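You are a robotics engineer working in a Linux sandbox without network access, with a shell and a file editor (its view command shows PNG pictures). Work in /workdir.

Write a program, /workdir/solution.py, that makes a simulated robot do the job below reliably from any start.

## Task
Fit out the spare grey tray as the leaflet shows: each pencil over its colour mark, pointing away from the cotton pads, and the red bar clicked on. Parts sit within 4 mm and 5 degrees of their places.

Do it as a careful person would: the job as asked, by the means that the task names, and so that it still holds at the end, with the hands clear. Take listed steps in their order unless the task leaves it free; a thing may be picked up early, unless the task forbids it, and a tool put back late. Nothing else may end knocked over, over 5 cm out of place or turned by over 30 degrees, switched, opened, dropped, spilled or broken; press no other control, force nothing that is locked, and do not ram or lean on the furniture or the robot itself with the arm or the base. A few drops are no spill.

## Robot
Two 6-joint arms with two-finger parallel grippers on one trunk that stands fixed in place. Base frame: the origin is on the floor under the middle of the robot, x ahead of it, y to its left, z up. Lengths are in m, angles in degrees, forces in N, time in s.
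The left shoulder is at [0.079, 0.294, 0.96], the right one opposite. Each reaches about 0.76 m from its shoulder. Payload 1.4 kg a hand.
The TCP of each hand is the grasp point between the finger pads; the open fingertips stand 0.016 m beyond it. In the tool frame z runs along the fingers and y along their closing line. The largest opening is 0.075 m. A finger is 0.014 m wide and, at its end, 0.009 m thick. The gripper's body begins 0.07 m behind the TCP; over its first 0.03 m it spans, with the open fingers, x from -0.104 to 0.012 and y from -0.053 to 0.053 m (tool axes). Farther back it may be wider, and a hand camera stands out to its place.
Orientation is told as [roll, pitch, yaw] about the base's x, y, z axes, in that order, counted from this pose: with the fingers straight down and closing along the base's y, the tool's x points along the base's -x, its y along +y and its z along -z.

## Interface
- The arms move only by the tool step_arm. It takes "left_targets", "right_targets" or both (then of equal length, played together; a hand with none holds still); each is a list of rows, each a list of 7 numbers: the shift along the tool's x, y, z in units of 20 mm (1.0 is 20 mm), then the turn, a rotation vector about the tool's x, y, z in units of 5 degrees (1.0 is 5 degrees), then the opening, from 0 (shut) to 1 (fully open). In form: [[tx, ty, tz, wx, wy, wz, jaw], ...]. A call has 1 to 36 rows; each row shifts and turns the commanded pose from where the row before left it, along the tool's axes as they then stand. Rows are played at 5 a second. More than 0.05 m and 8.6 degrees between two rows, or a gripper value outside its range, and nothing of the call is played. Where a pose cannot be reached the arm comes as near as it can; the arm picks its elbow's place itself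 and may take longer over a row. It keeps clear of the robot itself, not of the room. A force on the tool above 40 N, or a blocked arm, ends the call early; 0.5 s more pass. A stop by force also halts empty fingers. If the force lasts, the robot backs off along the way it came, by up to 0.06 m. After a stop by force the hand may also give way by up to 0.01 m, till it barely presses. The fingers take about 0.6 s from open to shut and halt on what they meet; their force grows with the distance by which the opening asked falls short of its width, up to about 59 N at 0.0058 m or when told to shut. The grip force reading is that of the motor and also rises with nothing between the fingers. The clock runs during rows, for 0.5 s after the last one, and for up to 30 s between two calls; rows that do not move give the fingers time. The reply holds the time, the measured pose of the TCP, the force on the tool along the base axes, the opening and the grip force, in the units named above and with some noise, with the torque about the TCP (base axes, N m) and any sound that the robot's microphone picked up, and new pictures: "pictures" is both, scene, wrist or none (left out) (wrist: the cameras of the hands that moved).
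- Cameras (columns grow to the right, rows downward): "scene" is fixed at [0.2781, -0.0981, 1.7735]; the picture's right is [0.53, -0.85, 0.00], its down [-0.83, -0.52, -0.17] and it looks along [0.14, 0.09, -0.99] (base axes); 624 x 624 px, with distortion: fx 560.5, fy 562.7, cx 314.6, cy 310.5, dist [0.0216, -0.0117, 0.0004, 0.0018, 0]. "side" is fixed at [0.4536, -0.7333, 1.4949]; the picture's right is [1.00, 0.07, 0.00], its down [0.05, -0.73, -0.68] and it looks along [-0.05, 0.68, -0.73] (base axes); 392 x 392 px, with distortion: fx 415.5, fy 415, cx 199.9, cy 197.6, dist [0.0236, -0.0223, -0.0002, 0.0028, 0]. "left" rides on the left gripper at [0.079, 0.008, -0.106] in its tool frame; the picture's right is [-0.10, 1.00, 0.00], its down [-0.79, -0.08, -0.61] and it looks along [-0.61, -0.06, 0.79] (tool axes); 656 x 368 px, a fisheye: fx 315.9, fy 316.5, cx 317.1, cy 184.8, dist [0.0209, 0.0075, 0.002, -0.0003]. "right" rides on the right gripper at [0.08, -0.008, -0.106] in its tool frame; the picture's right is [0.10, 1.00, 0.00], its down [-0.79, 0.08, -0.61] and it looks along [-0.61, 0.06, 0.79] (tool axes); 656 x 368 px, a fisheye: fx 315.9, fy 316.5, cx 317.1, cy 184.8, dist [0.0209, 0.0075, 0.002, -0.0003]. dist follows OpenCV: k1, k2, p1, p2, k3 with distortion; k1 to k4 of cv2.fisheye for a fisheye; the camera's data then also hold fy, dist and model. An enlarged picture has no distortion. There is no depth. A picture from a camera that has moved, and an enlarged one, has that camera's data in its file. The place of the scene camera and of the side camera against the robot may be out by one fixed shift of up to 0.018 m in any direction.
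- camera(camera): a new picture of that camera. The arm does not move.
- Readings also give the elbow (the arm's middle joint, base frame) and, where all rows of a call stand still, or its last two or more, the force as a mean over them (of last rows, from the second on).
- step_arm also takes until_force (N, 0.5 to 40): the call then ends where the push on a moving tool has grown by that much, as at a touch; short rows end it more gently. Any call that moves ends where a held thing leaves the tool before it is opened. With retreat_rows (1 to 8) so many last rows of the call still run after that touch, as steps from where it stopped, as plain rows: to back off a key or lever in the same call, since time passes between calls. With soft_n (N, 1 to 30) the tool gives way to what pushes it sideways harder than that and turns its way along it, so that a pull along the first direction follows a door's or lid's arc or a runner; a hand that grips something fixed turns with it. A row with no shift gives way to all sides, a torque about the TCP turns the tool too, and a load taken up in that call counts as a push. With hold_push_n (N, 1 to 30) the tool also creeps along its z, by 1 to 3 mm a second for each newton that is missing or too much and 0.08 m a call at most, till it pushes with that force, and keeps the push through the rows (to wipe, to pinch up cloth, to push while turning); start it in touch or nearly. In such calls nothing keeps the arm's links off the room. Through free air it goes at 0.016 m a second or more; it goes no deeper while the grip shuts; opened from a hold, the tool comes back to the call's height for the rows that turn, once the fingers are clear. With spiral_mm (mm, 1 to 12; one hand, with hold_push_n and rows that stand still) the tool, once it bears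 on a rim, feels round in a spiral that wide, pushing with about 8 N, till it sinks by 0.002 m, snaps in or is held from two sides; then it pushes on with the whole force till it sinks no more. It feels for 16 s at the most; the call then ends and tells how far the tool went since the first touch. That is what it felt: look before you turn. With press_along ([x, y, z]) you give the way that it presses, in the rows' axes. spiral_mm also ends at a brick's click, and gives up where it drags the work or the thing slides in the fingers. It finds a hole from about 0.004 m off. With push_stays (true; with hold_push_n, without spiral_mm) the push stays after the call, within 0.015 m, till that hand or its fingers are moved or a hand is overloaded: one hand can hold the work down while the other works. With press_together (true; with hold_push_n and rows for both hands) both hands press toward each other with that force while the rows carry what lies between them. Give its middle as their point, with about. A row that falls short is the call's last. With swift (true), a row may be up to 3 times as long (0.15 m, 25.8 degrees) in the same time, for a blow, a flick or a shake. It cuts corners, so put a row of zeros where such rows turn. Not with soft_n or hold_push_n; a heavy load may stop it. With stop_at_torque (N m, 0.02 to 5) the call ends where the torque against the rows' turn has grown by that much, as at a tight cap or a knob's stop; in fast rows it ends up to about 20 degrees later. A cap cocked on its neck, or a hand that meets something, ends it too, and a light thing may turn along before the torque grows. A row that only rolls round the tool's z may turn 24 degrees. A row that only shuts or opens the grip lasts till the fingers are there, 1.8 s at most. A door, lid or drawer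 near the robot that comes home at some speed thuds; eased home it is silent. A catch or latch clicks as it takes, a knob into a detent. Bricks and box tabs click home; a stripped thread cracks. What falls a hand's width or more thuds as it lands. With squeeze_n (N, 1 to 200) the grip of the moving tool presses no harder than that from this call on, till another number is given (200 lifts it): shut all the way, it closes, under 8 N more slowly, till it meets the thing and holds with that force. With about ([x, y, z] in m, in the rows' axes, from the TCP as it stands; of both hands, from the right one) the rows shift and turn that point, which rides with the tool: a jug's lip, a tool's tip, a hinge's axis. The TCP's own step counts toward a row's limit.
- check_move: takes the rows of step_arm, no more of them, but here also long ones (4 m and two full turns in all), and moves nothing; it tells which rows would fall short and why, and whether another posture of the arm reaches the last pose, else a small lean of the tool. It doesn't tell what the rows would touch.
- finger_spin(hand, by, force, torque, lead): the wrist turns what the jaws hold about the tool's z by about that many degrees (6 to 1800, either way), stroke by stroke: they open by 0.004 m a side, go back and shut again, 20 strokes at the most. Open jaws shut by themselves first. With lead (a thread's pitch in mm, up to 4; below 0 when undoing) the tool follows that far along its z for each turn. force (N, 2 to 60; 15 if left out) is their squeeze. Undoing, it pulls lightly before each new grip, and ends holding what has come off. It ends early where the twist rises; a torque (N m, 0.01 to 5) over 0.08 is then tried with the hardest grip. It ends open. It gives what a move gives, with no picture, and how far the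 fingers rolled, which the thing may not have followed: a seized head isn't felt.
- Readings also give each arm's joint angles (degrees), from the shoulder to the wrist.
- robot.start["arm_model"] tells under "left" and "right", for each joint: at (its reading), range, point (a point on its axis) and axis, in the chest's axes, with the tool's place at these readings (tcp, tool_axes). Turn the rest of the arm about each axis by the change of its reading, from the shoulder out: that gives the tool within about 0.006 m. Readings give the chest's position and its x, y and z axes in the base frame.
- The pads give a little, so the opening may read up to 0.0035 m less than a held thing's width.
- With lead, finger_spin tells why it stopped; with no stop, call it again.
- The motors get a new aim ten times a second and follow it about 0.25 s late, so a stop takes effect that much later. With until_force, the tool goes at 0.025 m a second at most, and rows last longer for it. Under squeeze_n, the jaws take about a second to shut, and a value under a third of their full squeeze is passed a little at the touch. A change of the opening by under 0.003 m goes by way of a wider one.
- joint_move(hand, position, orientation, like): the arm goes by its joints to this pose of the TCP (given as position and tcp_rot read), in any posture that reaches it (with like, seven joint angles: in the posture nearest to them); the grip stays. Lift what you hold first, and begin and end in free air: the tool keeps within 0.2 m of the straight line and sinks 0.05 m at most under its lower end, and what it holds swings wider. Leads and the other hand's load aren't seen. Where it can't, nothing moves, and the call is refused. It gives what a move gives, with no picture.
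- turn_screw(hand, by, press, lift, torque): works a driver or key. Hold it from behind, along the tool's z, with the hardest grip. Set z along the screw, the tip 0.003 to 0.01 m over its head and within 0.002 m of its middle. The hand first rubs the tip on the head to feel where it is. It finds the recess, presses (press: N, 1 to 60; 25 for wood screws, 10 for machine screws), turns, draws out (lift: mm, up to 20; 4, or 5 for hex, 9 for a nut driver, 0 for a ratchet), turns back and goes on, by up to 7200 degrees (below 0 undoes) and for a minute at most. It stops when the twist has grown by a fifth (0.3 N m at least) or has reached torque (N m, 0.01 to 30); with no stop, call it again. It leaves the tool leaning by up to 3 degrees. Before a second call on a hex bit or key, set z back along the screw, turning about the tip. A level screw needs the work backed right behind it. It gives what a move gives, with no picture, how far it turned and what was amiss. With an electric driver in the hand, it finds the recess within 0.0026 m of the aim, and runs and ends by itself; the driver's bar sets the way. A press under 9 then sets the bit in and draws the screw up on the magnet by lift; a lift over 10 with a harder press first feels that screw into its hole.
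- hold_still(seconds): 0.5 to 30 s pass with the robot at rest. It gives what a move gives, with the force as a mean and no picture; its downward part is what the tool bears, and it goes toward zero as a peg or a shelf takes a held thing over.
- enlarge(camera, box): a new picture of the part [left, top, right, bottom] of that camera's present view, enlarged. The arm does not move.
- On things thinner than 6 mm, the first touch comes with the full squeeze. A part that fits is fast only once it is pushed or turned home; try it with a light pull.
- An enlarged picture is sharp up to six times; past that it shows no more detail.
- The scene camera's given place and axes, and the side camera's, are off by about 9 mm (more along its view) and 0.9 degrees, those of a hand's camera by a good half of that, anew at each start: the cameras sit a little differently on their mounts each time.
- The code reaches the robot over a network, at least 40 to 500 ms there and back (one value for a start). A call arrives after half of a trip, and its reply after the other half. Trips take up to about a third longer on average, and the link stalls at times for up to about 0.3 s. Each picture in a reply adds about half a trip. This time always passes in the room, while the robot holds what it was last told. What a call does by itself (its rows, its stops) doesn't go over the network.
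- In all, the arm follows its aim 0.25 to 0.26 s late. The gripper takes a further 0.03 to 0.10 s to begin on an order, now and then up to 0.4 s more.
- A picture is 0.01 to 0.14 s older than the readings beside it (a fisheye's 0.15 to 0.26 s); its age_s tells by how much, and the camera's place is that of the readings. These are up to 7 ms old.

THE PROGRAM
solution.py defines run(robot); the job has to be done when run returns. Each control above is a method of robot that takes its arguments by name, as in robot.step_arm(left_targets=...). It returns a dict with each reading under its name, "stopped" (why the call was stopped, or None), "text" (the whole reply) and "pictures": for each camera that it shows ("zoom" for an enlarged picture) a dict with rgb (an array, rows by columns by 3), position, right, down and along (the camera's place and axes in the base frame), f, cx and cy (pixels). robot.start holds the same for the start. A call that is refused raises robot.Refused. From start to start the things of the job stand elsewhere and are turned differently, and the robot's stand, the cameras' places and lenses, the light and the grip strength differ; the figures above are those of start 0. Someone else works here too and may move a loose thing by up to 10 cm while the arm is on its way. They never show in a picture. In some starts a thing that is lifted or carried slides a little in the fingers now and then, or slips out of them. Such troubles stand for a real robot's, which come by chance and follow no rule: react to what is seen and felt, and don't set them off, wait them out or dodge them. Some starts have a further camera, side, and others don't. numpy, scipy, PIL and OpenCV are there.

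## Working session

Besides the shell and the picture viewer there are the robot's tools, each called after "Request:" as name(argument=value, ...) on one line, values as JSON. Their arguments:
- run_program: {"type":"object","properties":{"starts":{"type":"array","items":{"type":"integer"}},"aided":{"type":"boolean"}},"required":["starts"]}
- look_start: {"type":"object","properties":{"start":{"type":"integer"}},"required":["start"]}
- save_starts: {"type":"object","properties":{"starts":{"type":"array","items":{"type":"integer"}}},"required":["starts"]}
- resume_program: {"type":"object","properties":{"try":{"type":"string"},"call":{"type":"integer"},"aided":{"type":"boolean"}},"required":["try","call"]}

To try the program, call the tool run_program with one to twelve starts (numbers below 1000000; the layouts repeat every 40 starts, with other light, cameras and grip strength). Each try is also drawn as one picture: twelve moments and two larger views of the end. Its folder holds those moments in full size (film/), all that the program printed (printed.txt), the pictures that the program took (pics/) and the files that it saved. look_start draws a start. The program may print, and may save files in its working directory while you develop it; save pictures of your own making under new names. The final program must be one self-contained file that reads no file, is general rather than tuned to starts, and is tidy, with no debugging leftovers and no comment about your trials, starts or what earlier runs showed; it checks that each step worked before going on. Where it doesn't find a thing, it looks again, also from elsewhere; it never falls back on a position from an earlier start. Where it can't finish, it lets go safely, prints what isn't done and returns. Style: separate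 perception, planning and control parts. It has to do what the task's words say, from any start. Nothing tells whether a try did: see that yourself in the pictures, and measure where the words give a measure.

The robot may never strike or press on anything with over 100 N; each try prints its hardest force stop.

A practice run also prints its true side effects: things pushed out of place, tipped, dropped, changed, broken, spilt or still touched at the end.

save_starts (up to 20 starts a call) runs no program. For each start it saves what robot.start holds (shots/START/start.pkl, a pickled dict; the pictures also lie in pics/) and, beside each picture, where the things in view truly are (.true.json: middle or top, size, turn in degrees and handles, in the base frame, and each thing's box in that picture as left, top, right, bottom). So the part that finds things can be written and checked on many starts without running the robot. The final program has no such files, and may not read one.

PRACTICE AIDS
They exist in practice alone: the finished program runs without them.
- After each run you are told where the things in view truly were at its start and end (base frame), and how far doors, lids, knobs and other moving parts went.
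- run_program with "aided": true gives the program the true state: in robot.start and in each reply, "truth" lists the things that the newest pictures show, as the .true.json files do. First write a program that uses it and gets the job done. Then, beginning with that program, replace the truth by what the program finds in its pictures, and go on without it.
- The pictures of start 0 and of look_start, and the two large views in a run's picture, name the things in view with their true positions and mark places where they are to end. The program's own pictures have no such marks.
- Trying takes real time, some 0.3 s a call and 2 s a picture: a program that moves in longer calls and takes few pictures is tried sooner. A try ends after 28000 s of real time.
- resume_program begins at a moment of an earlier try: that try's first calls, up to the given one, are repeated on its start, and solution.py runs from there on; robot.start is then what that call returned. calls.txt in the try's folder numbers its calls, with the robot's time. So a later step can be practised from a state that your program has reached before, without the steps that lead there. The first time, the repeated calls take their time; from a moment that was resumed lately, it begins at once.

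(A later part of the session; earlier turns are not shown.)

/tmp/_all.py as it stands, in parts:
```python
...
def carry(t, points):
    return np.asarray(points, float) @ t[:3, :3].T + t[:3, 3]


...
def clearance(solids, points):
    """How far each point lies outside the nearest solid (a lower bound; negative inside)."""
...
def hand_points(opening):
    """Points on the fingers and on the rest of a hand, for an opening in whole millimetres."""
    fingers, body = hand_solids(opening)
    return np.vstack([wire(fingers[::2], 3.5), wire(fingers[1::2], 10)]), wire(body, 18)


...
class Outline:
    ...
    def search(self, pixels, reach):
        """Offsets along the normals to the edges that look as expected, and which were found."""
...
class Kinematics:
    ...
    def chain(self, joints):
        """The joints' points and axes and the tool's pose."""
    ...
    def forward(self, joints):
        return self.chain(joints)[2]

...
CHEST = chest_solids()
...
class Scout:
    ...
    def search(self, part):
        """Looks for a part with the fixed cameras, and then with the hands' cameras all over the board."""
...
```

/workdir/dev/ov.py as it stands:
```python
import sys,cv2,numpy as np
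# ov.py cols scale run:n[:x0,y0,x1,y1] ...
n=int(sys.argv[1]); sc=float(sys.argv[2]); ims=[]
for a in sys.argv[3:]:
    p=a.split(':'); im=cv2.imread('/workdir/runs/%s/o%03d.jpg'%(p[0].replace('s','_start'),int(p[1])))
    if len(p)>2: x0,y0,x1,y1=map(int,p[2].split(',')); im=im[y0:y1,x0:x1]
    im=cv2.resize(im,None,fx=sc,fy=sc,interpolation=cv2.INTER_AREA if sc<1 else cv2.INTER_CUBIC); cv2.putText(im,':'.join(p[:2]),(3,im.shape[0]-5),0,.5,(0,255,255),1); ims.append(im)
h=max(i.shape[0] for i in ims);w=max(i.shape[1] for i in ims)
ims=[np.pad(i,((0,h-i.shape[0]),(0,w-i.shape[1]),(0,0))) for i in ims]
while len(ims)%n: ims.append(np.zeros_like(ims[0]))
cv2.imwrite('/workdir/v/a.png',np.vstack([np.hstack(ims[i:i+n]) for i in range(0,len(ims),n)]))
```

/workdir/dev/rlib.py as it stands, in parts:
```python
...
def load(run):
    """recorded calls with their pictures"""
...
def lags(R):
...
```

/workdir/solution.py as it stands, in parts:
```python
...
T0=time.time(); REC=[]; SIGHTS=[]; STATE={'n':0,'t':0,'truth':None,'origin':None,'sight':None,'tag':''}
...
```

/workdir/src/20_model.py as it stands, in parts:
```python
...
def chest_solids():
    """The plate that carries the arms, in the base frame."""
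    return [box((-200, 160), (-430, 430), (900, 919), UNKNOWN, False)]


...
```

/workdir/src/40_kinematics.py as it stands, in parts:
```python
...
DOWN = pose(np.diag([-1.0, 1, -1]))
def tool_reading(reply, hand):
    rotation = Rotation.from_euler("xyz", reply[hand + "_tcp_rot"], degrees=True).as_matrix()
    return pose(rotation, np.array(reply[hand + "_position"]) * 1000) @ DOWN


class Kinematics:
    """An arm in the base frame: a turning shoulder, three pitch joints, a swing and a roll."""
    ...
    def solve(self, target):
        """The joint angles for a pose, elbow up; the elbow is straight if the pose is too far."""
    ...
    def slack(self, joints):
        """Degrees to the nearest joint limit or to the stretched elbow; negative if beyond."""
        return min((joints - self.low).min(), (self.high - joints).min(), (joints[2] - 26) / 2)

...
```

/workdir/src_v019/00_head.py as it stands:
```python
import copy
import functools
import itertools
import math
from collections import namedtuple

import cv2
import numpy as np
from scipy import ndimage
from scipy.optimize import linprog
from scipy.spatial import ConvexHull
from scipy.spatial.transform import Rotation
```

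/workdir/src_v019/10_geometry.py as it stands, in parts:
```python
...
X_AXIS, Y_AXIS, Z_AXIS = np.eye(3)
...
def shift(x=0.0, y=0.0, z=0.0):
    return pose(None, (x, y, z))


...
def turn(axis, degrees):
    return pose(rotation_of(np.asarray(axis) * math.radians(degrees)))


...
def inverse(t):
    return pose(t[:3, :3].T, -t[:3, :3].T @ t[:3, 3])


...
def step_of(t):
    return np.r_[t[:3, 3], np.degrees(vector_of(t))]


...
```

View /workdir/v/a.png

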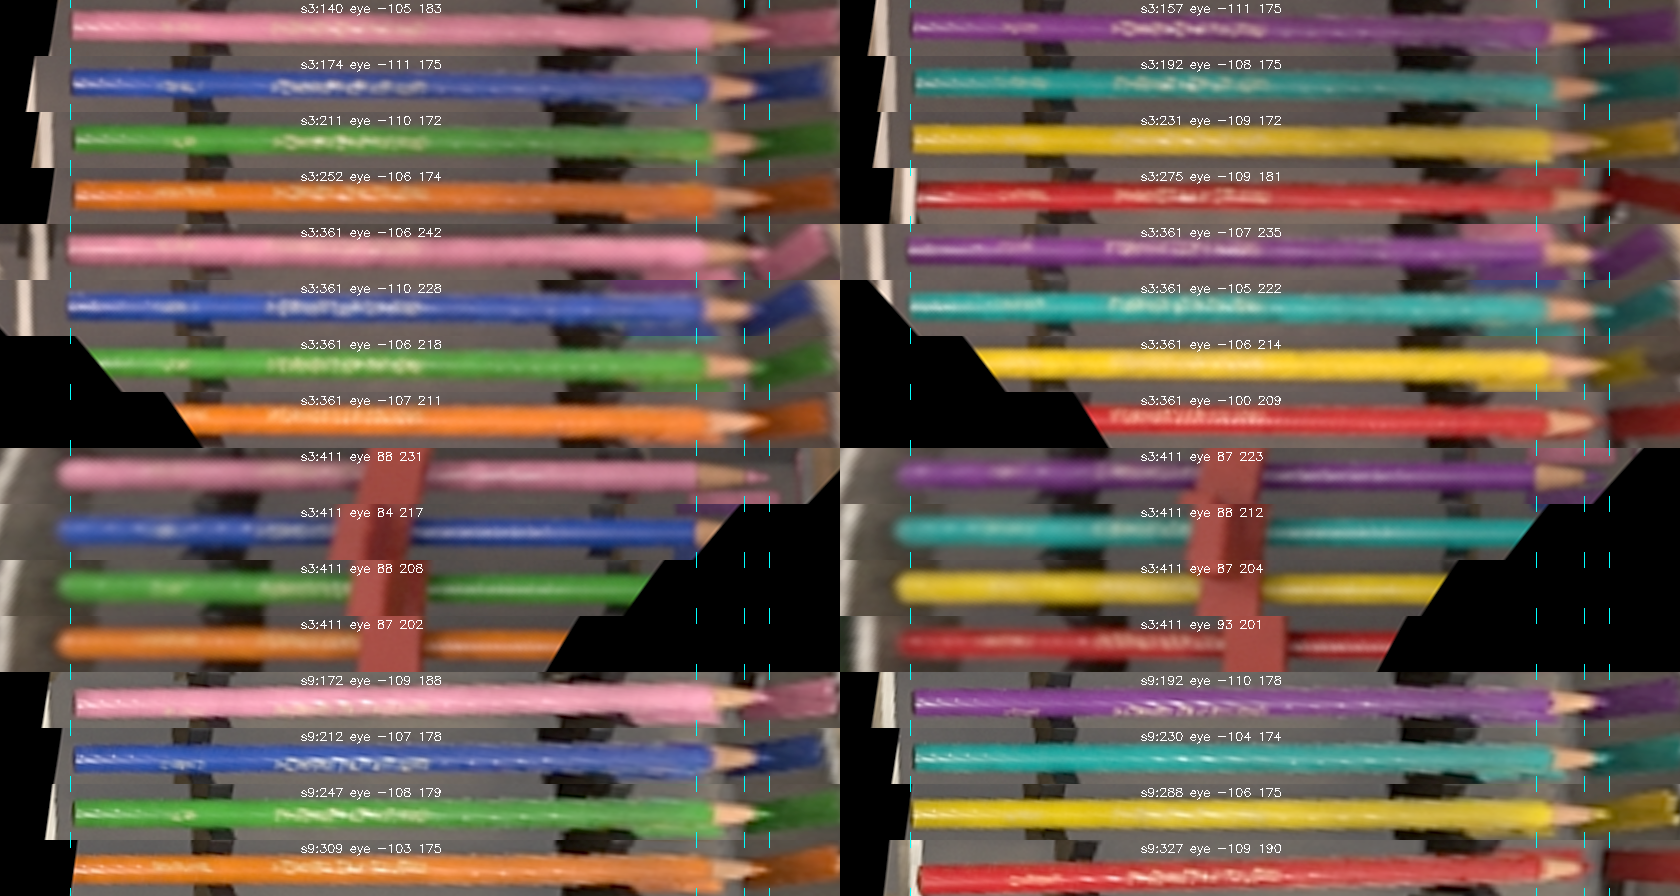

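```bash
cd /workdir && awk '/===== pink pencil/,/===== purple/' runs/020_start7/out.txt | grep -v "creep\|jaw" | cut -c1-150 | head -60; echo; awk '/===== first pencil rest/,/===== second/' runs/020_start10/out.txt | grep -v "creep" | cut -c1-150 | head -24
```

```text
[128 298] ===== pink pencil r444
[128 298]   plan 3.3 l tip(-31.0 0.0 -3.1) z(1.7 0.0 -9.8) w7.1 open 23 roll 0
[133 320]  look l 0.25 172 UNFIXED (-3.9 19.8 -2.4) open 75.0
[133 320]   track pink pencil sh 0.48 n 30 g -0.03 d (-1.2 -6.5 -7.5 -0.1 14.9 -6.5)  WIDE TRUE-est (27.6 -75.3 2.2) tilt 0 h8
[133 320]   plan 3.6 l tip(-31.0 0.0 -0.8) z(1.7 0.0 -9.8) w7.1 open 23 roll 0
[135 333]  look l 0.20 150 UNFIXED (-2.1 -8.0 2.6) open 75.0
[135 333]   track pink pencil sh 0.85 n 51 g 0.29 d (-22.0 6.3 -0.1 -2.7 -3.5 -169.2)  WIDE TRUE-est (17.1 -60.8 -1.8) tilt 0 h8
[135 333]   plan 3.1 l tip(-31.0 0.0 -3.1) z(1.7 0.0 -9.8) w7.1 open 23 roll 0
[137 348]  look l 0.55 421  (16.5 1.4 -17.7) open 75.0
[137 348]   track pink pencil sh 0.90 n 69 g 0.58 d (-0.0 0.0 -0.5 -0.0 0.2 0.1)  WIDE TRUE-est (0.4 31.7 1.6) tilt 0 h8
[137 348]   plan 6.4 r tip(-46.5 0.0 -3.1) z(-1.7 0.0 -9.8) w7.1 open 23 roll -12
[142 385]  look r 0.80 404  (0.5 0.1 -1.2) open 74.6
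[142 385]   track pink pencil sh 0.55 n 29 g 0.17 d (7.0 -0.4 1.1 0.0 -1.2 0.1)   TRUE-est (-0.0 24.7 0.6) tilt 0 h8
[142 385]   plan 4.5 r tip(-46.5 0.0 -3.1) z(-1.7 0.0 -9.8) w7.1 open 23 roll -12
[152 411]  look r 0.77 332  (1.1 0.2 -0.2) open 5.5
[152 411]   in_hand pink pencil sh 0.00 n 0 g -0.39 d (0.0 -0.0 -0.0 -0.0 -0.0 0.0) FAILED  TRUE-est (-3.6 -25.0 4.2) tilt 7 h27
[152 411] PRINT pink pencil: it does not show in the hand
[152 411]   free_hands
[153 419]   lower (-53.0 60.8 -15.2 0.0 0.0 180.0)
[161 430] ===== pink pencil r630
[161 430]   plan 3.2 r tip(-31.0 0.0 -3.1) z(-1.7 0.0 -9.8) w7.1 open 23 roll 0
[163 437]  look r 0.87 365  (1.2 -0.0 -0.3) open 74.8
[163 437]   track pink pencil sh 0.40 n 25 g 0.18 d (6.9 -1.9 -3.6 -0.0 0.0 -1.7) FAILED WIDE TRUE-est (0.0 17.6 0.5) tilt 7 h8
[165 446]  look r 0.88 579  (0.3 -0.1 -0.2) open 74.8
[165 446]   track pink pencil sh 0.67 n 49 g 0.41 d (7.1 -1.5 -3.6 0.0 -0.2 -1.5)   TRUE-est (0.4 17.4 0.5) tilt 7 h8
[165 446]   plan 3.2 r tip(-31.0 0.0 -1.9) z(-1.7 0.0 -9.8) w7.1 open 23 roll -0
[167 456]  look r 0.82 303  (1.3 -0.5 -0.2) open 74.8
[167 456]   track pink pencil sh 0.41 n 26 g 0.28 d (7.0 0.0 -0.0 -0.0 0.2 -0.8) FAILED WIDE TRUE-est (0.2 10.4 0.5) tilt 7 h8
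[167 456]   plan 3.2 r tip(-31.0 0.0 -1.9) z(-1.7 0.0 -9.8) w7.1 open 23 roll -0
[175 482]  look r 0.87 293  (0.9 -0.1 -0.4) open 6.0
[175 482]   in_hand pink pencil sh 0.36 n 9 g 0.02 d (5.0 -0.0 -0.0 -0.0 -0.0 -0.0) FAILED  TRUE-est (-1.5 -13.5 0.1) tilt 11 h10
[175 482] PRINT pink pencil: it does not show in the hand
[175 482]   free_hands
[177 491]   lower (-53.0 60.8 -16.1 0.0 0.0 180.0)
[183 500] ===== pink pencil r713
[183 500]   plan 3.5 r tip(-31.0 0.0 -3.1) z(-1.7 0.0 -9.8) w7.1 open 23 roll 0
[185 507]  look r 0.88 339  (1.4 -0.0 -0.3) open 74.6
[185 507]   track pink pencil sh 0.40 n 25 g 0.31 d (7.0 0.5 -0.1 -0.0 0.1 0.0) FAILED WIDE TRUE-est (0.0 9.7 0.5) tilt 7 h8
[187 517]  look r 0.86 572  (0.8 0.3 -0.1) open 74.6
[187 517]   track pink pencil sh 0.73 n 53 g 0.48 d (0.1 0.4 -0.1 0.1 0.1 0.5)   TRUE-est (-0.1 16.6 0.4) tilt 7 h8
[187 517]   plan 3.5 r tip(-31.0 0.0 -3.1) z(-1.7 0.0 -9.8) w7.1 open 23 roll 0
[189 530]  look r 0.85 338  (0.1 -0.5 -0.6) open 74.6
[189 530]   track pink pencil sh 0.39 n 25 g 0.31 d (7.0 0.0 -0.0 -0.0 -0.0 -0.7) FAILED WIDE TRUE-est (-0.0 9.6 0.5) tilt 7 h8
[189 530]   plan 3.5 r tip(-31.0 0.0 -3.1) z(-1.7 0.0 -9.8) w7.1 open 23 roll 0
[197 558]  look r 0.86 285  (1.1 -0.4 -0.5) open 6.1
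[197 558]   in_hand pink pencil sh 0.34 n 10 g 0.03 d (5.0 -0.0 -0.0 -0.0 -0.0 0.1) FAILED  TRUE-est (-0.3 -11.9 -2.8) tilt 7 h14
[197 558] PRINT pink pencil: it does not show in the hand
[197 558]   free_hands
[199 567]   lower (-53.0 60.8 -15.6 0.0 0.0 180.0)
[206 576] ===== pink pencil r817
[206 576]   plan 3.2 r tip(-31.0 0.0 -3.1) z(-1.7 0.0 -9.8) w7.1 open 23 roll -0
[208 583]  look r 0.88 343  (1.5 -0.4 0.3) open 75.1
[208 583]   track pink pencil sh 0.38 n 24 g 0.31 d (7.0 -0.0 -0.9 -0.0 0.2 0.2) FAILED WIDE TRUE-est (-0.5 10.0 0.5) tilt 7 h8
[210 592]  look r 0.88 589  (0.2 0.1 -0.4) open 75.1
[210 592]   track pink pencil sh 0.70 n 51 g 0.53 d (7.5 -0.1 -0.9 0.1 0.2 0.7)   TRUE-est (-0.6 9.5 0.5) tilt 7 h8
[210 592]   plan 3.2 r tip(-31.0 0.0 -1.9) z(-1.7 0.0 -9.8) w7.1 open 23 roll 0
[212 602]  look r 0.78 306  (0.8 -0.1 -0.1) open 75.1
[212 602]   track pink pencil sh 0.41 n 26 g 0.42 d (7.0 0.1 0.0 -0.0 -0.0 -0.5) FAILED WIDE TRUE-est (-0.4 2.5 0.5) tilt 7 h8
[212 602]   plan 3.2 r tip(-31.0 0.0 -1.9) z(-1.7 0.0 -9.8) w7.1 open 23 roll 0
[220 629]  look r 0.88 323  (-0.2 -0.3 -1.1) open 5.8

[65 154] ===== first pencil rest r240
[65 154]   plan 0.8 r tip(31.0 0.0 -3.0) z(-1.7 0.0 -9.8) w6.0 open 22 roll 0
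[70 172]  look r 0.90 243  (-2.3 -3.6 1.5) open 74.7
[70 172]   track first pencil rest sh 0.97 n 59 g 0.18 d (-0.1 0.6 0.0 0.0 0.2 0.1)   TRUE-est (0.3 0.6 0.3) tilt 0 h18
[70 172]   plan 0.9 r tip(31.0 0.0 -3.0) z(-1.7 0.0 -9.8) w6.0 open 22 roll -0
[71 176]    jaw 22.0 -> 21.7 0.0
[76 182]    jaw 0.0 -> 5.1 60.1
[80 189]  look r 0.86 912  (-0.6 0.2 -0.4) open 5.5
[80 189]   in_hand first pencil rest sh 0.56 n 10 g 0.08 d (-0.1 -0.0 0.1 0.0 -0.1 -0.1) FAILED  TRUE-est (-0.6 -1.0 0.8) tilt 1 h19
[80 189] PRINT first pencil rest: it does not show in the hand
[80 189]   free_hands
[82 196]   lower (115.0 -50.0 -4.1 -0.0 -0.0 -90.0)
[85 201]    jaw 14.0 -> 14.5 0.0
[88 205] ===== first pencil rest r297
[88 205]   plan 0.4 r tip(15.5 0.0 -3.0) z(-1.7 0.0 -9.8) w6.0 open 22 roll -0
[90 208]  look r 0.95 428  (1.4 1.7 1.3) open 75.0
[90 208]   track first pencil rest sh 0.89 n 55 g 0.24 d (-2.6 -0.1 0.2 0.2 0.1 -0.1)   TRUE-est (-0.2 -1.0 0.5) tilt 0 h18
[90 208]   plan 0.4 r tip(15.5 0.0 -3.0) z(-1.7 0.0 -9.8) w6.0 open 22 roll -0
[91 215]    jaw 22.0 -> 22.4 0.0
[95 221]    jaw 0.0 -> 5.1 25.5
[99 230]  look r 0.80 846  (-0.7 -0.2 -0.6) open 5.1
[99 230]   in_hand first pencil rest sh 0.58 n 19 g 0.02 d (-0.5 -0.1 0.4 0.0 -0.1 -0.1) FAILED  TRUE-est (0.2 -0.0 1.1) tilt 0 h18
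[99 230] PRINT first pencil rest: it does not show in the hand
[99 230]   free_hands
```

```bash
cd /workdir && grep -n "look\|survey\|mount" runs/020_start7/out.txt | head -34 | cut -c1-110; python dev/ov.py 2 0.8 020s7:133 020s7:135 020s7:137 020s7:142 020s10:80 020s10:99
```

```text
1:[10 14] survey scene (260.3 -105.8 760.4 1.0 -0.2 -0.3)
8:[13 47]  look l 0.53 236  (11.1 -12.7 0.2) open 75.0
9:[15 53]  look l 0.64 218  (0.3 56.8 1.6) open 75.0
10:[17 59]  look l 0.81 766  (4.0 0.2 -2.1) open 75.0
11:[19 67]  look l 0.88 419  (0.2 8.8 5.3) open 75.0
12:[19 67] mount (-2.9 -1.5 4.8 -0.2 -0.1 -0.2) off (1.0 3.1 7.5 -11.3 -2.1 -0.8)
13:[24 85]  look r 0.76 408  (4.9 -24.1 18.9) open 75.1
14:[26 91]  look r 0.77 518  (-5.1 3.5 3.2) open 75.1
15:[28 97]  look r 0.78 295  (1.7 -5.0 -1.7) open 75.1
16:[30 101]  look r 0.93 235  (-1.0 0.5 0.0) open 75.1
17:[30 101] mount (-0.1 1.9 -7.7 -0.8 0.1 -0.2) off (-0.5 0.6 -0.5 -0.4 -2.1 -2.2)
20:[32 107]  look r 0.88 485  (3.5 -1.1 4.7) open 75.1
27:[40 123]  look r 0.89 719  (0.5 -0.6 -0.2) open 1.7
29:[42 126]  look r 0.90 743  (2.3 0.9 0.2) open 1.7
37:[51 141]  look r 0.89 683  (-0.2 -0.0 0.3) open 74.9
41:[53 148]  look r 0.98 302  (-0.5 3.7 -2.2) open 74.9
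48:[61 168]  look r 0.86 939  (1.5 0.3 -0.4) open 5.4
50:[63 171]  look r 0.86 858  (-0.3 0.3 0.3) open 5.4
58:[72 186]  look r 0.84 857  (-0.0 0.3 0.3) open 74.8
62:[74 192]  look r 0.86 185  (-0.1 -0.7 0.3) open 74.8
69:[82 212]  look r 0.86 627  (-1.1 0.5 0.3) open 5.5
71:[84 215]  look r 0.84 600  (-0.0 0.0 0.1) open 5.5
76:[90 226]  look r 0.86 600  (0.4 0.4 0.0) open 5.5
81:[96 237]  look r 0.86 606  (0.6 0.3 0.2) open 5.5
94:[110 263]  look r 0.91 442  (0.6 -0.1 0.3) open 75.1
101:[118 281]  look r 0.84 742  (0.4 -0.1 -0.1) open 5.4
103:[120 284]  look r 0.84 724  (0.2 0.9 0.1) open 5.4
110:[128 298]  look r 0.83 726  (0.6 0.2 0.3) open 74.6
114:[133 320]  look l 0.25 172 UNFIXED (-3.9 19.8 -2.4) open 75.0
117:[135 333]  look l 0.20 150 UNFIXED (-2.1 -8.0 2.6) open 75.0
120:[137 348]  look l 0.55 421  (16.5 1.4 -17.7) open 75.0
123:[142 385]  look r 0.80 404  (0.5 0.1 -1.2) open 74.6
132:[152 411]  look r 0.77 332  (1.1 0.2 -0.2) open 5.5
144:[163 437]  look r 0.87 365  (1.2 -0.0 -0.3) open 74.8
```

View /workdir/v/a.png

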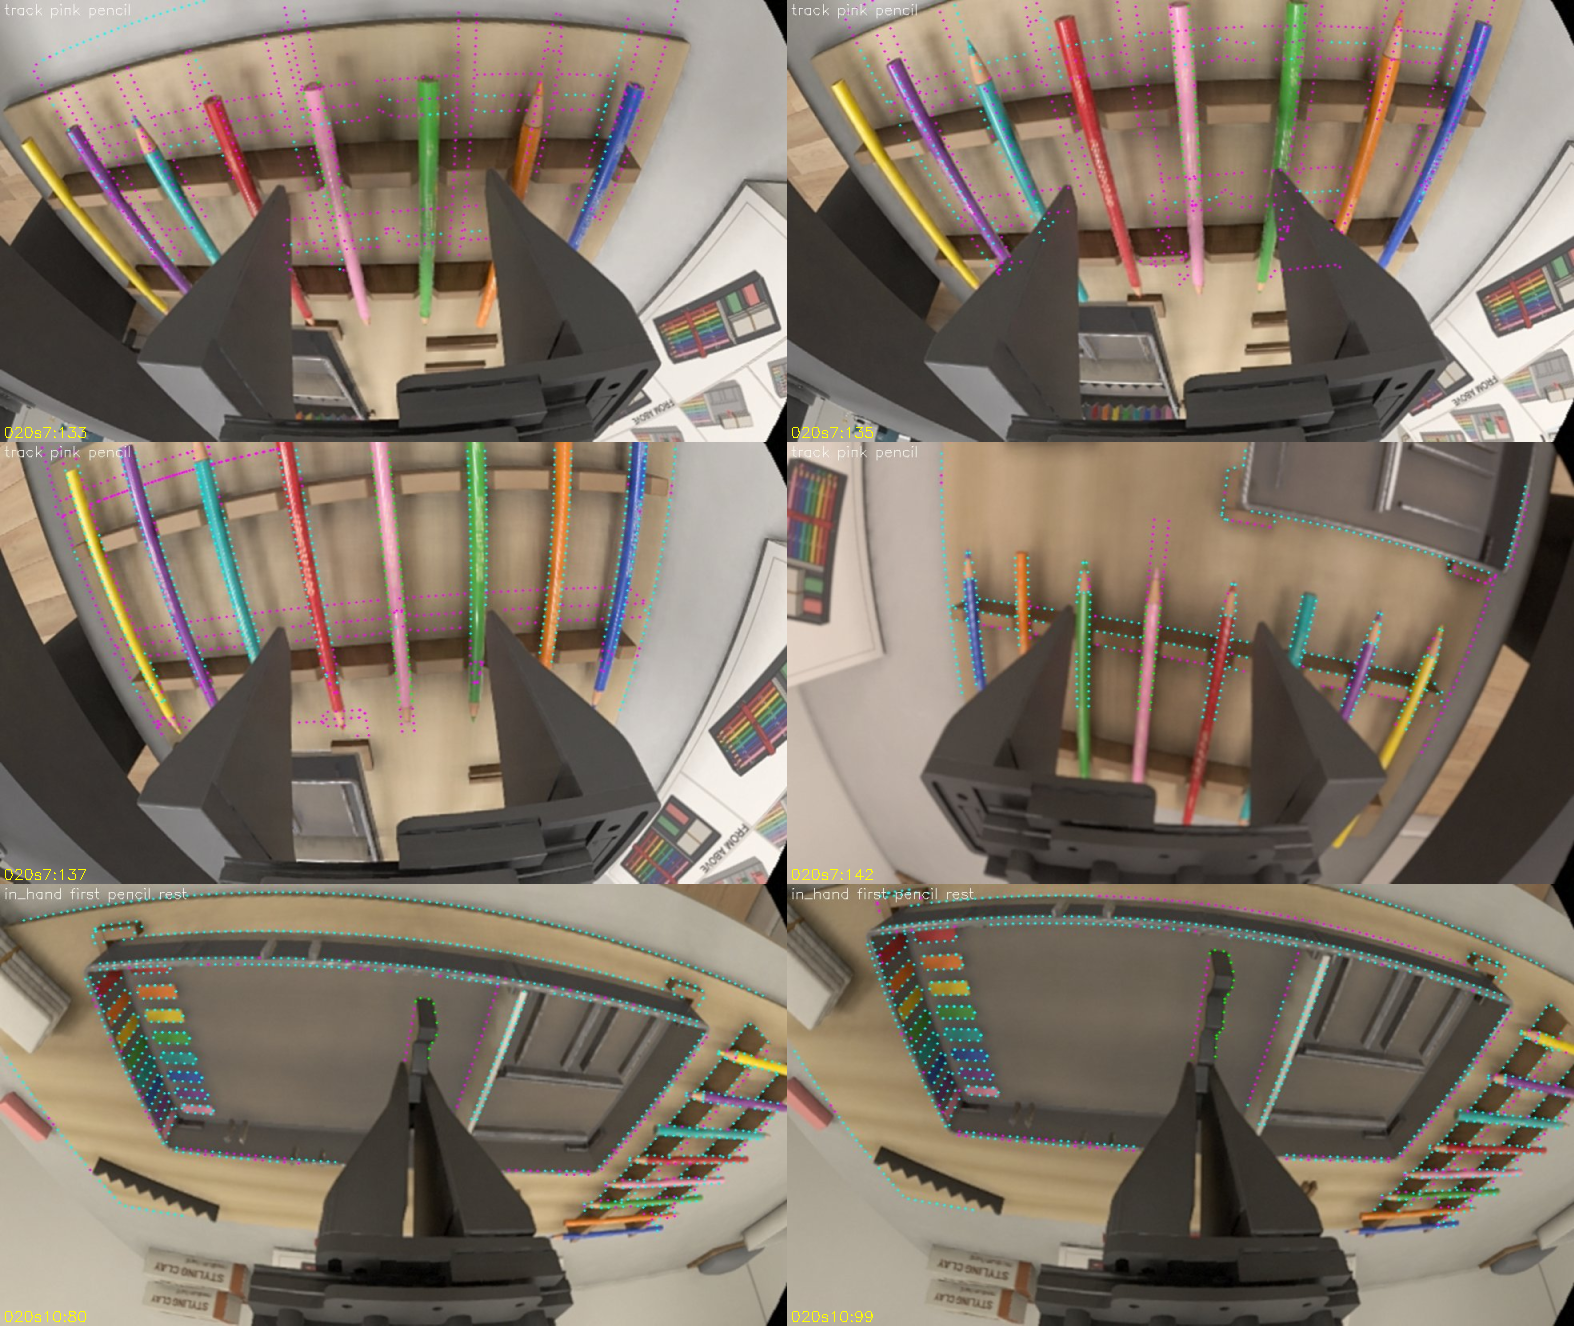

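```bash
cd /workdir && python dev/ov.py 2 0.8 020s7:13 020s7:15 020s7:17 020s7:19; grep -h "mount\|^\[1[0-9] [0-9]*\]  look\|^\[2[0-9] [0-9]*\]  look" runs/020_start{1,2,3,5,8,9,10}/out.txt runs/019_start*/out.txt | grep -v "open [0-6]" | cut -c1-100 | awk '/mount/{print; next} {printf "%s %s %s%s%s%s | ", $5,$6,$7,$8,$9,$10}' | sed 's/open//g' | cut -c1-230
```

```text
0.84 482 (-7.29.3-6.1) | 0.88 335 (-0.92.80.2) | 0.86 687 (0.6-0.10.5) | 0.92 393 (-0.90.7-1.5) | [19 57] mount (-0.4 -4.1 -0.1 -0.7 0.1 -0.4) off (-0.9 0.2 -0.2 -0.4 -0.6 3.3)
0.85 492 (-6.512.99.6) | 0.88 606 (0.93.11.3) | 0.82 271 (-0.3-1.9-2.0) | [30 88] mount (2.8 5.9 -10.6 -0.4 0.1 -0.1) off (0.2 -0.1 -0.3 -0.8 0.4 -0.4)
0.82 380 (-5.0-0.2-3.0) | 0.79 250 (-6.45.60.2) | 0.87 713 (3.22.71.3) | 0.83 303 (-0.1-0.7-0.9) | [19 60] mount (-5.9 2.8 9.2 -0.3 0.3 0.3) off (-0.6 0.4 0.1 -0.2 -0.8 0.6)
0.74 372 (-5.99.910.6) | 0.81 544 (4.01.50.0) | 0.77 325 (-0.1-0.4-0.9) | [30 91] mount (-0.2 1.5 -5.5 -0.6 -0.1 0.1) off (-0.4 -0.4 -0.7 -0.7 1.4 2.1)
0.84 436 (17.99.05.5) | 0.84 277 (3.9-3.00.9) | 0.90 679 (2.3-0.42.3) | 0.93 360 (-0.20.0-0.1) | [19 60] mount (3.1 -2.4 -0.3 -0.7 0.1 -0.1) off (0.1 -0.5 -0.1 0.2 -0.6 -0.3)
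0.83 327 (24.7-3.80.1) | 0.87 577 (3.8-2.00.0) | 0.80 443 (-1.53.20.2) | [30 91] mount (-1.7 -2.0 8.1 -0.8 0.0 -0.4) off (0.2 0.1 -0.3 2.1 0.3 0.3)
0.86 410 (-0.48.3-16.5) | 0.89 222 (6.5-0.7-1.5) | 0.87 804 (-1.71.9-2.4) | 0.90 393 (2.00.20.4) | [19 63] mount (2.5 0.1 -8.9 -0.3 -0.1 -0.5) off (0.1 0.4 0.7 0.8 0.0 -1.4)
0.87 526 (-5.7-11.5-20.2) | 0.88 590 (-4.55.10.9) | 0.85 393 (-1.3-0.2-2.4) | [30 97] mount (-4.5 -4.8 -3.7 -0.2 0.0 0.2) off (0.2 -0.0 -0.1 -0.9 -0.2 0.2)
0.78 366 (-13.922.1-4.5) | 0.81 279 (0.43.7-0.3) | 0.87 761 (0.5-0.80.4) | 0.88 369 (-1.0-0.8-0.1) | [19 60] mount (-1.9 -0.9 -5.4 -0.5 0.1 -0.1) off (-0.1 -0.2 0.4 0.0 2.0 1.5)
0.77 324 (-19.226.0-7.1) | 0.85 654 (4.03.40.9) | 0.82 463 (2.3-1.9-1.2) | [30 93] mount (3.5 -1.9 -2.4 -1.0 0.4 0.3) off (0.2 0.3 -0.7 -0.6 0.6 0.7)
0.46 243 UNFIXED(15.7-22.0-8.8) | 0.85 266 (5.5-36.5-14.3) | 0.86 627 (3.3-2.8-6.3) | 0.88 337 (1.2-0.1-0.8) | [19 64] mount (-1.1 1.5 -3.0 -0.5 0.1 0.4) off (-1.3 1.1 1.7 3.6 -1.0 -1.0)
0.85 402 (3.315.8-6.3) | 0.84 641 (2.13.20.5) | 0.85 378 (0.8-1.80.1) | [30 96] mount (2.0 -2.8 -3.3 -0.5 0.2 0.3) off (-0.8 0.3 -0.3 -0.5 -0.4 1.6)
0.83 457 (-18.9-12.3-6.8) | 0.87 322 (3.62.5-0.2) | 0.85 825 (-2.00.21.3) | 0.86 363 (1.00.01.4) | [19 58] mount (-1.0 -4.9 -3.5 -0.3 -0.2 0.2) off (0.5 0.4 -0.1 -0.8 -0.1 0.1)
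0.81 478 (-10.2-34.12.2) | 0.86 639 (-11.53.41.3) | 0.85 367 (1.90.4-0.2) | [30 89] mount (-11.7 -1.2 -8.1 -0.6 -0.2 0.2) off (-0.3 -0.2 0.3 1.4 -0.8 -1.4)
0.85 406 (-12.2-3.3-17.1) | 0.92 257 (7.5-3.0-3.3) | 0.84 913 (-0.9-1.90.0) | 0.86 429 (2.81.90.3) | [19 59] mount (3.0 -9.9 -3.5 -0.1 -0.3 0.0) off (0.3 -0.3 -0.4 -0.5 1.2 -0.7)
0.84 474 (-17.6-2.6-9.7) | 0.90 628 (-1.76.1-0.6) | 0.84 449 (0.5-3.9-2.4) | [30 91] mount (3.5 -7.7 -5.8 -0.8 -0.1 -0.1) off (0.7 0.1 -0.0 -3.0 1.4 -1.2)
0.84 449 (-7.79.5-6.3) | 0.85 329 (-0.73.5-0.7) | 0.86 678 (0.80.30.7) | 0.92 393 (0.4-0.2-0.1) | [19 58] mount (-0.4 -4.1 -0.0 -0.7 0.1 -0.4) off (-1.1 0.1 -0.2 -0.1 -0.4 3.1)
0.83 484 (-6.713.39.4) | 0.88 613 (1.63.01.7) | 0.82 284 (0.3-1.8-1.4) | [30 89] mount (2.7 5.9 -10.6 -0.4 0.2 -0.1) off (0.2 0.0 -0.4 -0.8 0.4 -0.3)
0.81 384 (-4.5-0.1-3.0) | 0.79 255 (-7.26.1-0.2) | 0.88 718 (2.61.71.0) | 0.84 319 (0.90.50.1) | [19 60] mount (-5.9 2.7 9.2 -0.3 0.3 0.3) off (-0.5 0.4 -0.0 0.3 -0.6 0.9)
0.72 368 (-5.89.39.7) | 0.80 551 (3.73.21.1) | 0.76 331 (-1.0-0.4-2.1) | [30 92] mount (-0.3 1.6 -5.4 -0.6 -0.0 0.1) off (-0.4 -0.5 -0.6 -0.6 1.2 2.1)
0.86 436 (18.58.16.7) | 0.85 277 (2.8-2.6-0.1) | 0.90 678 (1.40.21.6) | 0.90 363 (-0.21.0-0.5) | [19 62] mount (3.1 -2.5 -0.3 -0.7 0.1 -0.2) off (0.3 -0.3 0.1 0.0 -0.5 -0.1)
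0.80 315 (24.0-3.30.3) | 0.85 575 (2.9-2.1-0.4) | 0.78 437 (-0.91.7-0.6) | [30 94] mount (-1.8 -2.0 8.1 -0.8 0.0 -0.4) off (0.1 0.1 -0.3 2.3 0.3 0.1)
0.85 410 (-0.58.4-16.4) | 0.90 231 (6.6-0.2-1.9) | 0.87 800 (-0.8-0.0-1.2) | 0.88 383 (1.6-0.41.4) | [19 63] mount (2.4 0.1 -8.9 -0.3 -0.1 -0.5) off (0.3 0.3 0.6 0.7 0.3 -1.2)
0.85 524 (-5.8-11.4-20.4) | 0.88 592 (-4.55.11.3) | 0.86 407 (-0.8-0.7-1.9) | [30 97] mount (-4.6 -4.8 -3.7 -0.2 0.0 0.2) off (0.2 0.1 -0.1 -1.1 -0.2 0.2)
0.84 386 (-9.9-0.7-13.5) | 0.91 235 (2.54.4-0.8) | 0.85 812 (0.82.42.3) | 0.88 394 (0.80.10.0) | [19 61] mount (-0.4 -1.6 -3.2 -0.9 -0.4 -0.5) off (0.0 -0.2 -0.6 -1.4 -0.3 1.5)
0.80 409 (9.924.7-22.9) | 0.90 604 (-0.5-13.20.3) | 0.79 392 (-3.2-0.61.9) | [30 92] mount (-3.1 -2.5 20.4 -0.4 0.3 0.8) off (-0.3 -0.2 -0.3 -3.4 0.1 1.4)
```

View /workdir/v/a.png

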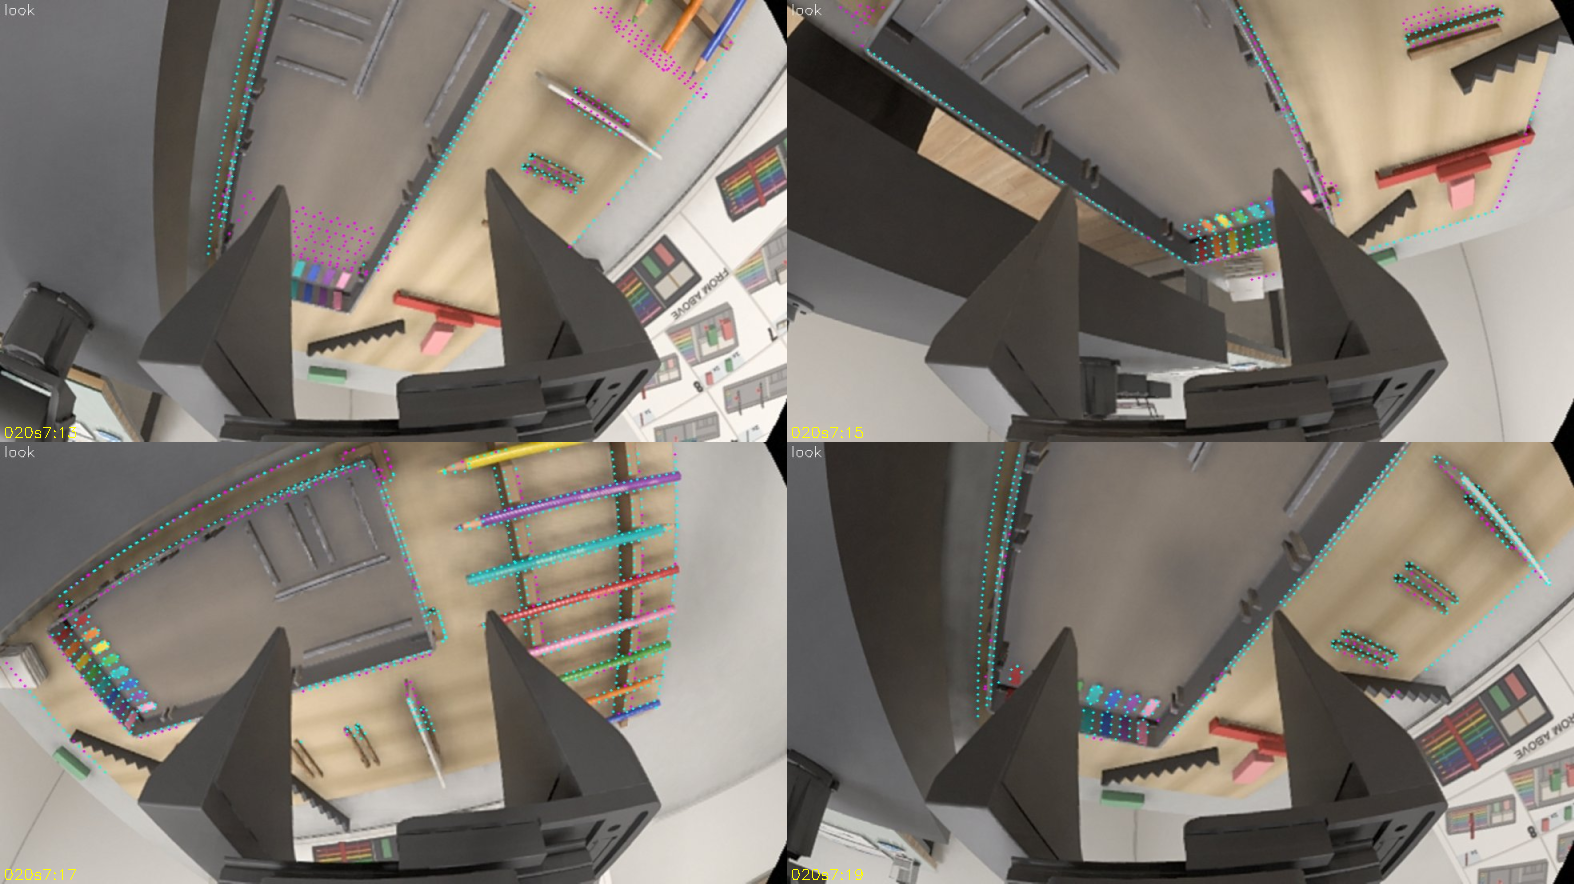

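```bash
cd /workdir && cat runs/020_start*/out.txt runs/019_start*/out.txt | grep " look " | awk '{printf "%.2f\n", int($5*20)/20}' | sort | uniq -c; for d in runs/020_start* runs/019_start*; do grep " look " $d/out.txt | awk -v d=$d '$5<0.72 || $6<110{print d, $0}'; done | cut -c6-110; for s in 7 8 3; do echo "## $s"; grep -B6 -A4 -m1 "EXTRA.*out of reach" runs/020_start$s/out.txt | cut -c1-260; done
```

```text
      1 0.20
      1 0.25
      1 0.45
      1 0.50
      1 0.55
      4 0.60
      4 0.65
     16 0.70
    109 0.75
    229 0.80
    285 0.85
    115 0.90
     24 0.95
      1 1.00
020_start1 [108 243]  look r 0.61 477  (-0.6 1.0 -4.3) open 5.5
020_start1 [324 686]  look r 0.90 66  (1.4 -1.3 1.7) open 74.6
020_start1 [391 835]  look r 0.90 47  (0.9 -1.4 2.3) open 74.8
020_start2 [60 158]  look r 0.81 58  (2.5 7.3 -2.4) open 74.9
020_start3 [77 193]  look l 0.95 105  (-0.3 0.2 -0.8) open 74.5
020_start3 [301 690]  look r 0.96 48  (-0.0 0.6 -0.1) open 75.2
020_start3 [323 735]  look r 0.83 78  (-2.0 0.9 -0.2) open 74.8
020_start3 [369 839]  look l 0.99 98  (1.1 -0.0 2.0) open 74.7
020_start5 [365 943]  look r 0.98 85  (-2.0 0.9 -1.0) open 74.7
020_start5 [424 1068]  look r 1.00 109  (-0.5 -0.6 0.5) open 74.6
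020_start7 [13 47]  look l 0.53 236  (11.1 -12.7 0.2) open 75.0
020_start7 [15 53]  look l 0.64 218  (0.3 56.8 1.6) open 75.0
020_start7 [133 320]  look l 0.25 172 UNFIXED (-3.9 19.8 -2.4) open 75.0
020_start7 [135 333]  look l 0.20 150 UNFIXED (-2.1 -8.0 2.6) open 75.0
020_start7 [137 348]  look l 0.55 421  (16.5 1.4 -17.7) open 75.0
020_start8 [168 407]  look l 0.68 382  (0.1 -0.7 -0.7) open 6.1
020_start9 [13 47]  look l 0.46 243 UNFIXED (15.7 -22.0 -8.8) open 74.8
019_start0 [73 185]  look r 0.70 578  (0.0 0.6 1.1) open 5.4
019_start0 [81 199]  look r 0.68 537  (-0.4 -0.2 -0.3) open 5.4
019_start0 [121 287]  look r 0.96 109  (-1.3 2.0 -2.1) open 75.2
019_start0 [297 670]  look r 0.96 43  (1.6 0.5 1.2) open 74.8
019_start0 [305 687]  look r 0.65 344  (0.8 1.6 -2.2) open 43.3
019_start0 [312 697]  look r 0.64 347  (1.0 1.3 0.7) open 75.2
019_start1 [298 625]  look l 0.70 507  (-0.6 -0.0 -0.7) open 1.9
019_start1 [304 634]  look l 0.62 408  (-1.1 -0.1 -0.3) open 1.9
019_start2 [59 160]  look r 0.84 70  (2.1 6.5 -3.4) open 74.9
019_start2 [84 234]  look l 0.66 243  (1.0 -2.3 -0.8) open 75.1
019_start2 [94 274]  look l 0.70 228  (1.4 -1.2 3.5) open 16.6
019_start5 [74 220]  look r 0.71 601  (0.1 0.1 0.9) open 5.7
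019_start6 [280 618]  look r 0.83 95  (0.1 1.3 0.4) open 75.0
019_start6 [299 654]  look r 0.98 94  (-2.5 -1.4 -1.9) open 74.6
019_start6 [318 686]  look r 0.70 847  (-4.0 0.9 -0.0) open 74.5
019_start6 [322 700]  look r 0.84 58  (-0.2 2.4 0.2) open 74.5
019_start6 [332 720]  look r 0.98 62  (-0.9 0.9 -0.1) open 75.0
## 7
[350 931]   lower (-4.5 0.0 15.0 -26.0 0.0 0.0)
[352 935]    creep (-1.0 -0.3 -0.0 -0.1 0.4 0.1) F (0.1 0.1 1.6)
[353 936]    jaw 11.1 -> 11.1 0.0
[354 937]    creep (2.7 -0.4 -0.9 0.1 -0.5 0.3) F (-0.1 -0.1 -1.1)
[357 941]  look r 0.84 676  (-0.1 0.2 0.0) open 75.4
[357 941]   in_place red pencil sh 0.94 n 64 g 0.65 d (-3.7 0.0 0.1 -0.0 -0.3 0.3)   TRUE-est (2.2 0.3 0.2) tilt 38 h10
[358 944] EXTRA [('right hand out of reach, approached as far as the arm can', "row 8 (row 8: the arm would meet the robot's body; short by 0.003 m and 6.0 degrees)")]
[359 945] PRINT red pencil: the right arm was stopped: out of reach
[359 945]   free_hands
[359 945] ===== red pencil r1246
[359 945]   plan 6.5 r tip(31.0 0.0 -3.8) z(0.0 0.0 -10.0) w7.1 open 17 roll -21
## 8
[277 676]   lower (-4.5 0.0 15.0 -26.0 0.0 0.0)
[279 680]    creep (0.6 0.6 0.4 0.1 -0.2 -0.1) F (0.2 0.2 1.5)
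[280 682]    jaw 11.1 -> 11.0 0.0
[281 684]    creep (0.2 -0.1 -0.5 -0.1 -0.2 0.2) F (-1.8 -0.3 -1.6)
[284 688]  look r 0.92 751  (-0.0 0.3 0.2) open 75.3
[284 688]   in_place red pencil sh 0.94 n 65 g 0.63 d (-4.1 0.2 0.1 0.0 -0.3 0.3)   TRUE-est (-0.9 0.9 0.2) tilt 23 h10
[285 690] EXTRA [('right hand out of reach, approached as far as the arm can', "row 2 (row 2: the arm would meet the robot's body; short by 0.003 m and 5.0 degrees)")]
[285 690] PRINT red pencil: it found no way there; nothing moved
[285 690]   free_hands
[285 690] ===== red pencil r834
[285 690]   plan 4.8 r tip(31.0 0.0 -3.8) z(0.0 0.0 -10.0) w7.1 open 23 roll -21
## 3
[77 193]   track second pencil rest sh 0.63 n 24 g -0.19 d (-0.5 -0.5 0.1 0.4 0.0 -0.4)   TRUE-est (-0.1 -0.1 0.5) tilt 6 h30
[77 193]   plan 3.9 l tip(-15.5 0.0 -1.3) z(-5.9 0.0 -8.1) w6.0 open 22 roll -0
[78 199]    jaw 22.0 -> 21.6 0.0
[80 202]    creep (0.3 0.7 -0.7 0.1 0.1 0.1) F (-0.7 -0.1 0.1)
[81 204]    jaw 0.0 -> 5.5 25.3
[82 206]    creep (-1.1 0.3 -1.5 0.1 0.4 0.0) F (0.5 -0.4 -0.9)
[84 211] EXTRA [('left hand out of reach, approached as far as the arm can', "row 12 (row 12: the arm would meet the robot's body; short by 0.013 m and 1.0 degrees)")]
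[85 212] PRINT second pencil rest: the left arm was stopped: out of reach
[85 212]   free_hands
[87 216]   lower (15.0 -100.0 -4.1 0.0 0.0 180.0)
[89 220]    creep (0.3 0.7 1.7 0.1 -0.1 0.1) F (-0.1 0.3 0.2)
```

```bash
cd /workdir && grep -c "out of reach, app" runs/0[12]*/out.txt | grep -v ":0"; cat > dev/r7.py <<'EOF'
exec(open('/workdir/dev/rlib.py').read())
import re
np.set_printoptions(precision=0,suppress=True,linewidth=170)
for run in sys.argv[1:]:
    R=load(run); K,L=lags(R)
    for i,h,P,a,b in L:
        x=R[i][2]; ks=[k for k in x if 'out of reach' in k]
        if ks:
            row=int(re.search(r'row (\d+)',x[ks[0]]).group(1)); T=K[h].forward(P[row]); pts=K[h].chain(P[row])[0]
            print(run,i,h,x[ks[0]][:130]); 
            hp=carry(T,hand_points(30)[1]); c=clearance(CHEST,hp); k=c.argmin()
            print('   q',P[row],'tcp',T[:3,3],'z',T[:3,2]*10,'x',T[:3,0]*10,'clear %.0f'%c.min(),hand_points(30)[1][k],hp[k],'wrist',pts[3],pts[4], 'prev %.0f'%clearance(CHEST,carry(K[h].forward(P[row-1]),hand_points(30)[1])).min())
EOF
python dev/r7.py 020_start3 020_start7 020_start8
```

```text
runs/017_start0/out.txt:2
runs/019_start3/out.txt:2
runs/020_start3/out.txt:2
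runs/020_start7/out.txt:2
runs/020_start8/out.txt:1
020_start3 84 left row 12 (row 12: the arm would meet the robot's body; short by 0.013 m and 1.0 degrees)
   q [ 62.  33. 104.  23. 121.  58.] tcp [312. -54. 814.] z [ 6. -0. -8.] x [-8. -0. -6.] clear 22 [  70.  -14. -130.] [179. -69. 878.] wrist [ 237.  -30. 1044.] [267. -84. 987.] prev 19
020_start3 376 left row 10 (row 10: the arm would meet the robot's body; short by 0.013 m and 1.0 degrees)
   q [ 62.  19. 122.  12. 128.  54.] tcp [310.  -7. 846.] z [ 7. -0. -7.] x [-7. -0. -7.] clear 13 [  70.  -14. -130.] [168. -21. 887.] wrist [ 205.   29. 1059.] [ 238.  -32. 1011.] prev 29
020_start7 358 right row 8 (row 8: the arm would meet the robot's body; short by 0.003 m and 6.0 degrees)
   q [ 27.   3. 132.  57.  85. -19.] tcp [ 200. -231.  866.] z [ -2.  -0. -10.] x [-7. -7.  2.] clear 18 [ 10.  39. -50.] [ 178. -210.  922.] wrist [ 283. -189. 1092.] [ 303. -179. 1012.] prev 19
020_start7 360 right row 2 (row 2: the arm would meet the robot's body; short by 0.004 m and 4.0 degrees)
   q [ 27.   6. 130.  58.  83. -33.] tcp [ 208. -230.  861.] z [ -3.  -0. -10.] x [-5. -9.  2.] clear 24 [ 12.  53. -70.] [ 178. -213.  943.] wrist [ 294. -182. 1086.] [ 311. -173. 1004.] prev 21
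020_start8 285 right row 2 (row 2: the arm would meet the robot's body; short by 0.003 m and 5.0 degrees)
   q [ 49.  28. 104.  65.  71. -39.] tcp [211. -83. 851.] z [-4.  0. -9.] x [ -1. -10.   0.] clear 33 [ 12.  53. -70.] [193. -91. 937.] wrist [ 301.  -24. 1070.] [311. -12. 988.] prev 38
```

```bash
cd /workdir && cat dev/build.py; cat src/00_head.py src/10_geometry.py src/20_model.py src/40_kinematics.py > solution.py; cat >> solution.py <<'EOF'
import pickle
def run(robot):
    rng=np.random.default_rng(1); out=[]
    for n in range(420):
        hand=('right','left')[n%2]; side=-1 if hand=='right' else 1
        K=Kinematics(robot.start,hand); T0=tool_reading(robot.start,hand)
        while True:
            R=turn(Z_AXIS,rng.uniform(-180,180))@turn(Y_AXIS,-rng.uniform(-30,46))@turn(X_AXIS,rng.uniform(-30,30)*(rng.random()<.5))@DOWN
            y=side*rng.uniform(-150,400); z=rng.uniform(760,930)
            P=[shift(x,y,z)@R for x in np.arange(390,150,-8.)]
            Q=[K.solve(p) for p in P]
            c=[clearance(chest_solids(),carry(p,hand_points(30)[1])).min() for p in P]
            ok=[K.slack(q)>3 for q in Q]
            k=next((i for i,v in enumerate(c) if v<10),len(c)-1)
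            if c[0]>70 and c[k]<10 and all(ok[:k+1]): break
        q0=K.solve(T0); lead=[K.forward(q0+(Q[0]-q0)*s) for s in (.25,.5,.75)]
        rows=[]; T=T0
        for p in lead+P[:k+3]:
            s=step_of(inverse(T)@p); T=p; rows.append(np.r_[s[:3]/20,s[3:]/5,0.4].tolist())
        try: x=robot.check_move(**{hand+'_targets':rows})
        except robot.Refused as e: print('refused',e); continue
        if n<2: print(x['text'][:700])
        out.append((hand,P[:k+3],Q[:k+3],x['text']))
    pickle.dump(out,open('probe.pkl','wb'))
EOF
```

```text
import glob,sys
parts=[open(f).read().rstrip('\n') for f in sorted(glob.glob('/workdir/src/*.py'))]
parts+=[open('/workdir/dev/'+n+'.py').read().rstrip('\n') for n in sys.argv[1:]]
s='\n\n\n'.join(parts)+'\n'
compile(s,'solution.py','exec')
open('/workdir/solution.py','w').write(s); print(len(s.splitlines()),'lines')
```

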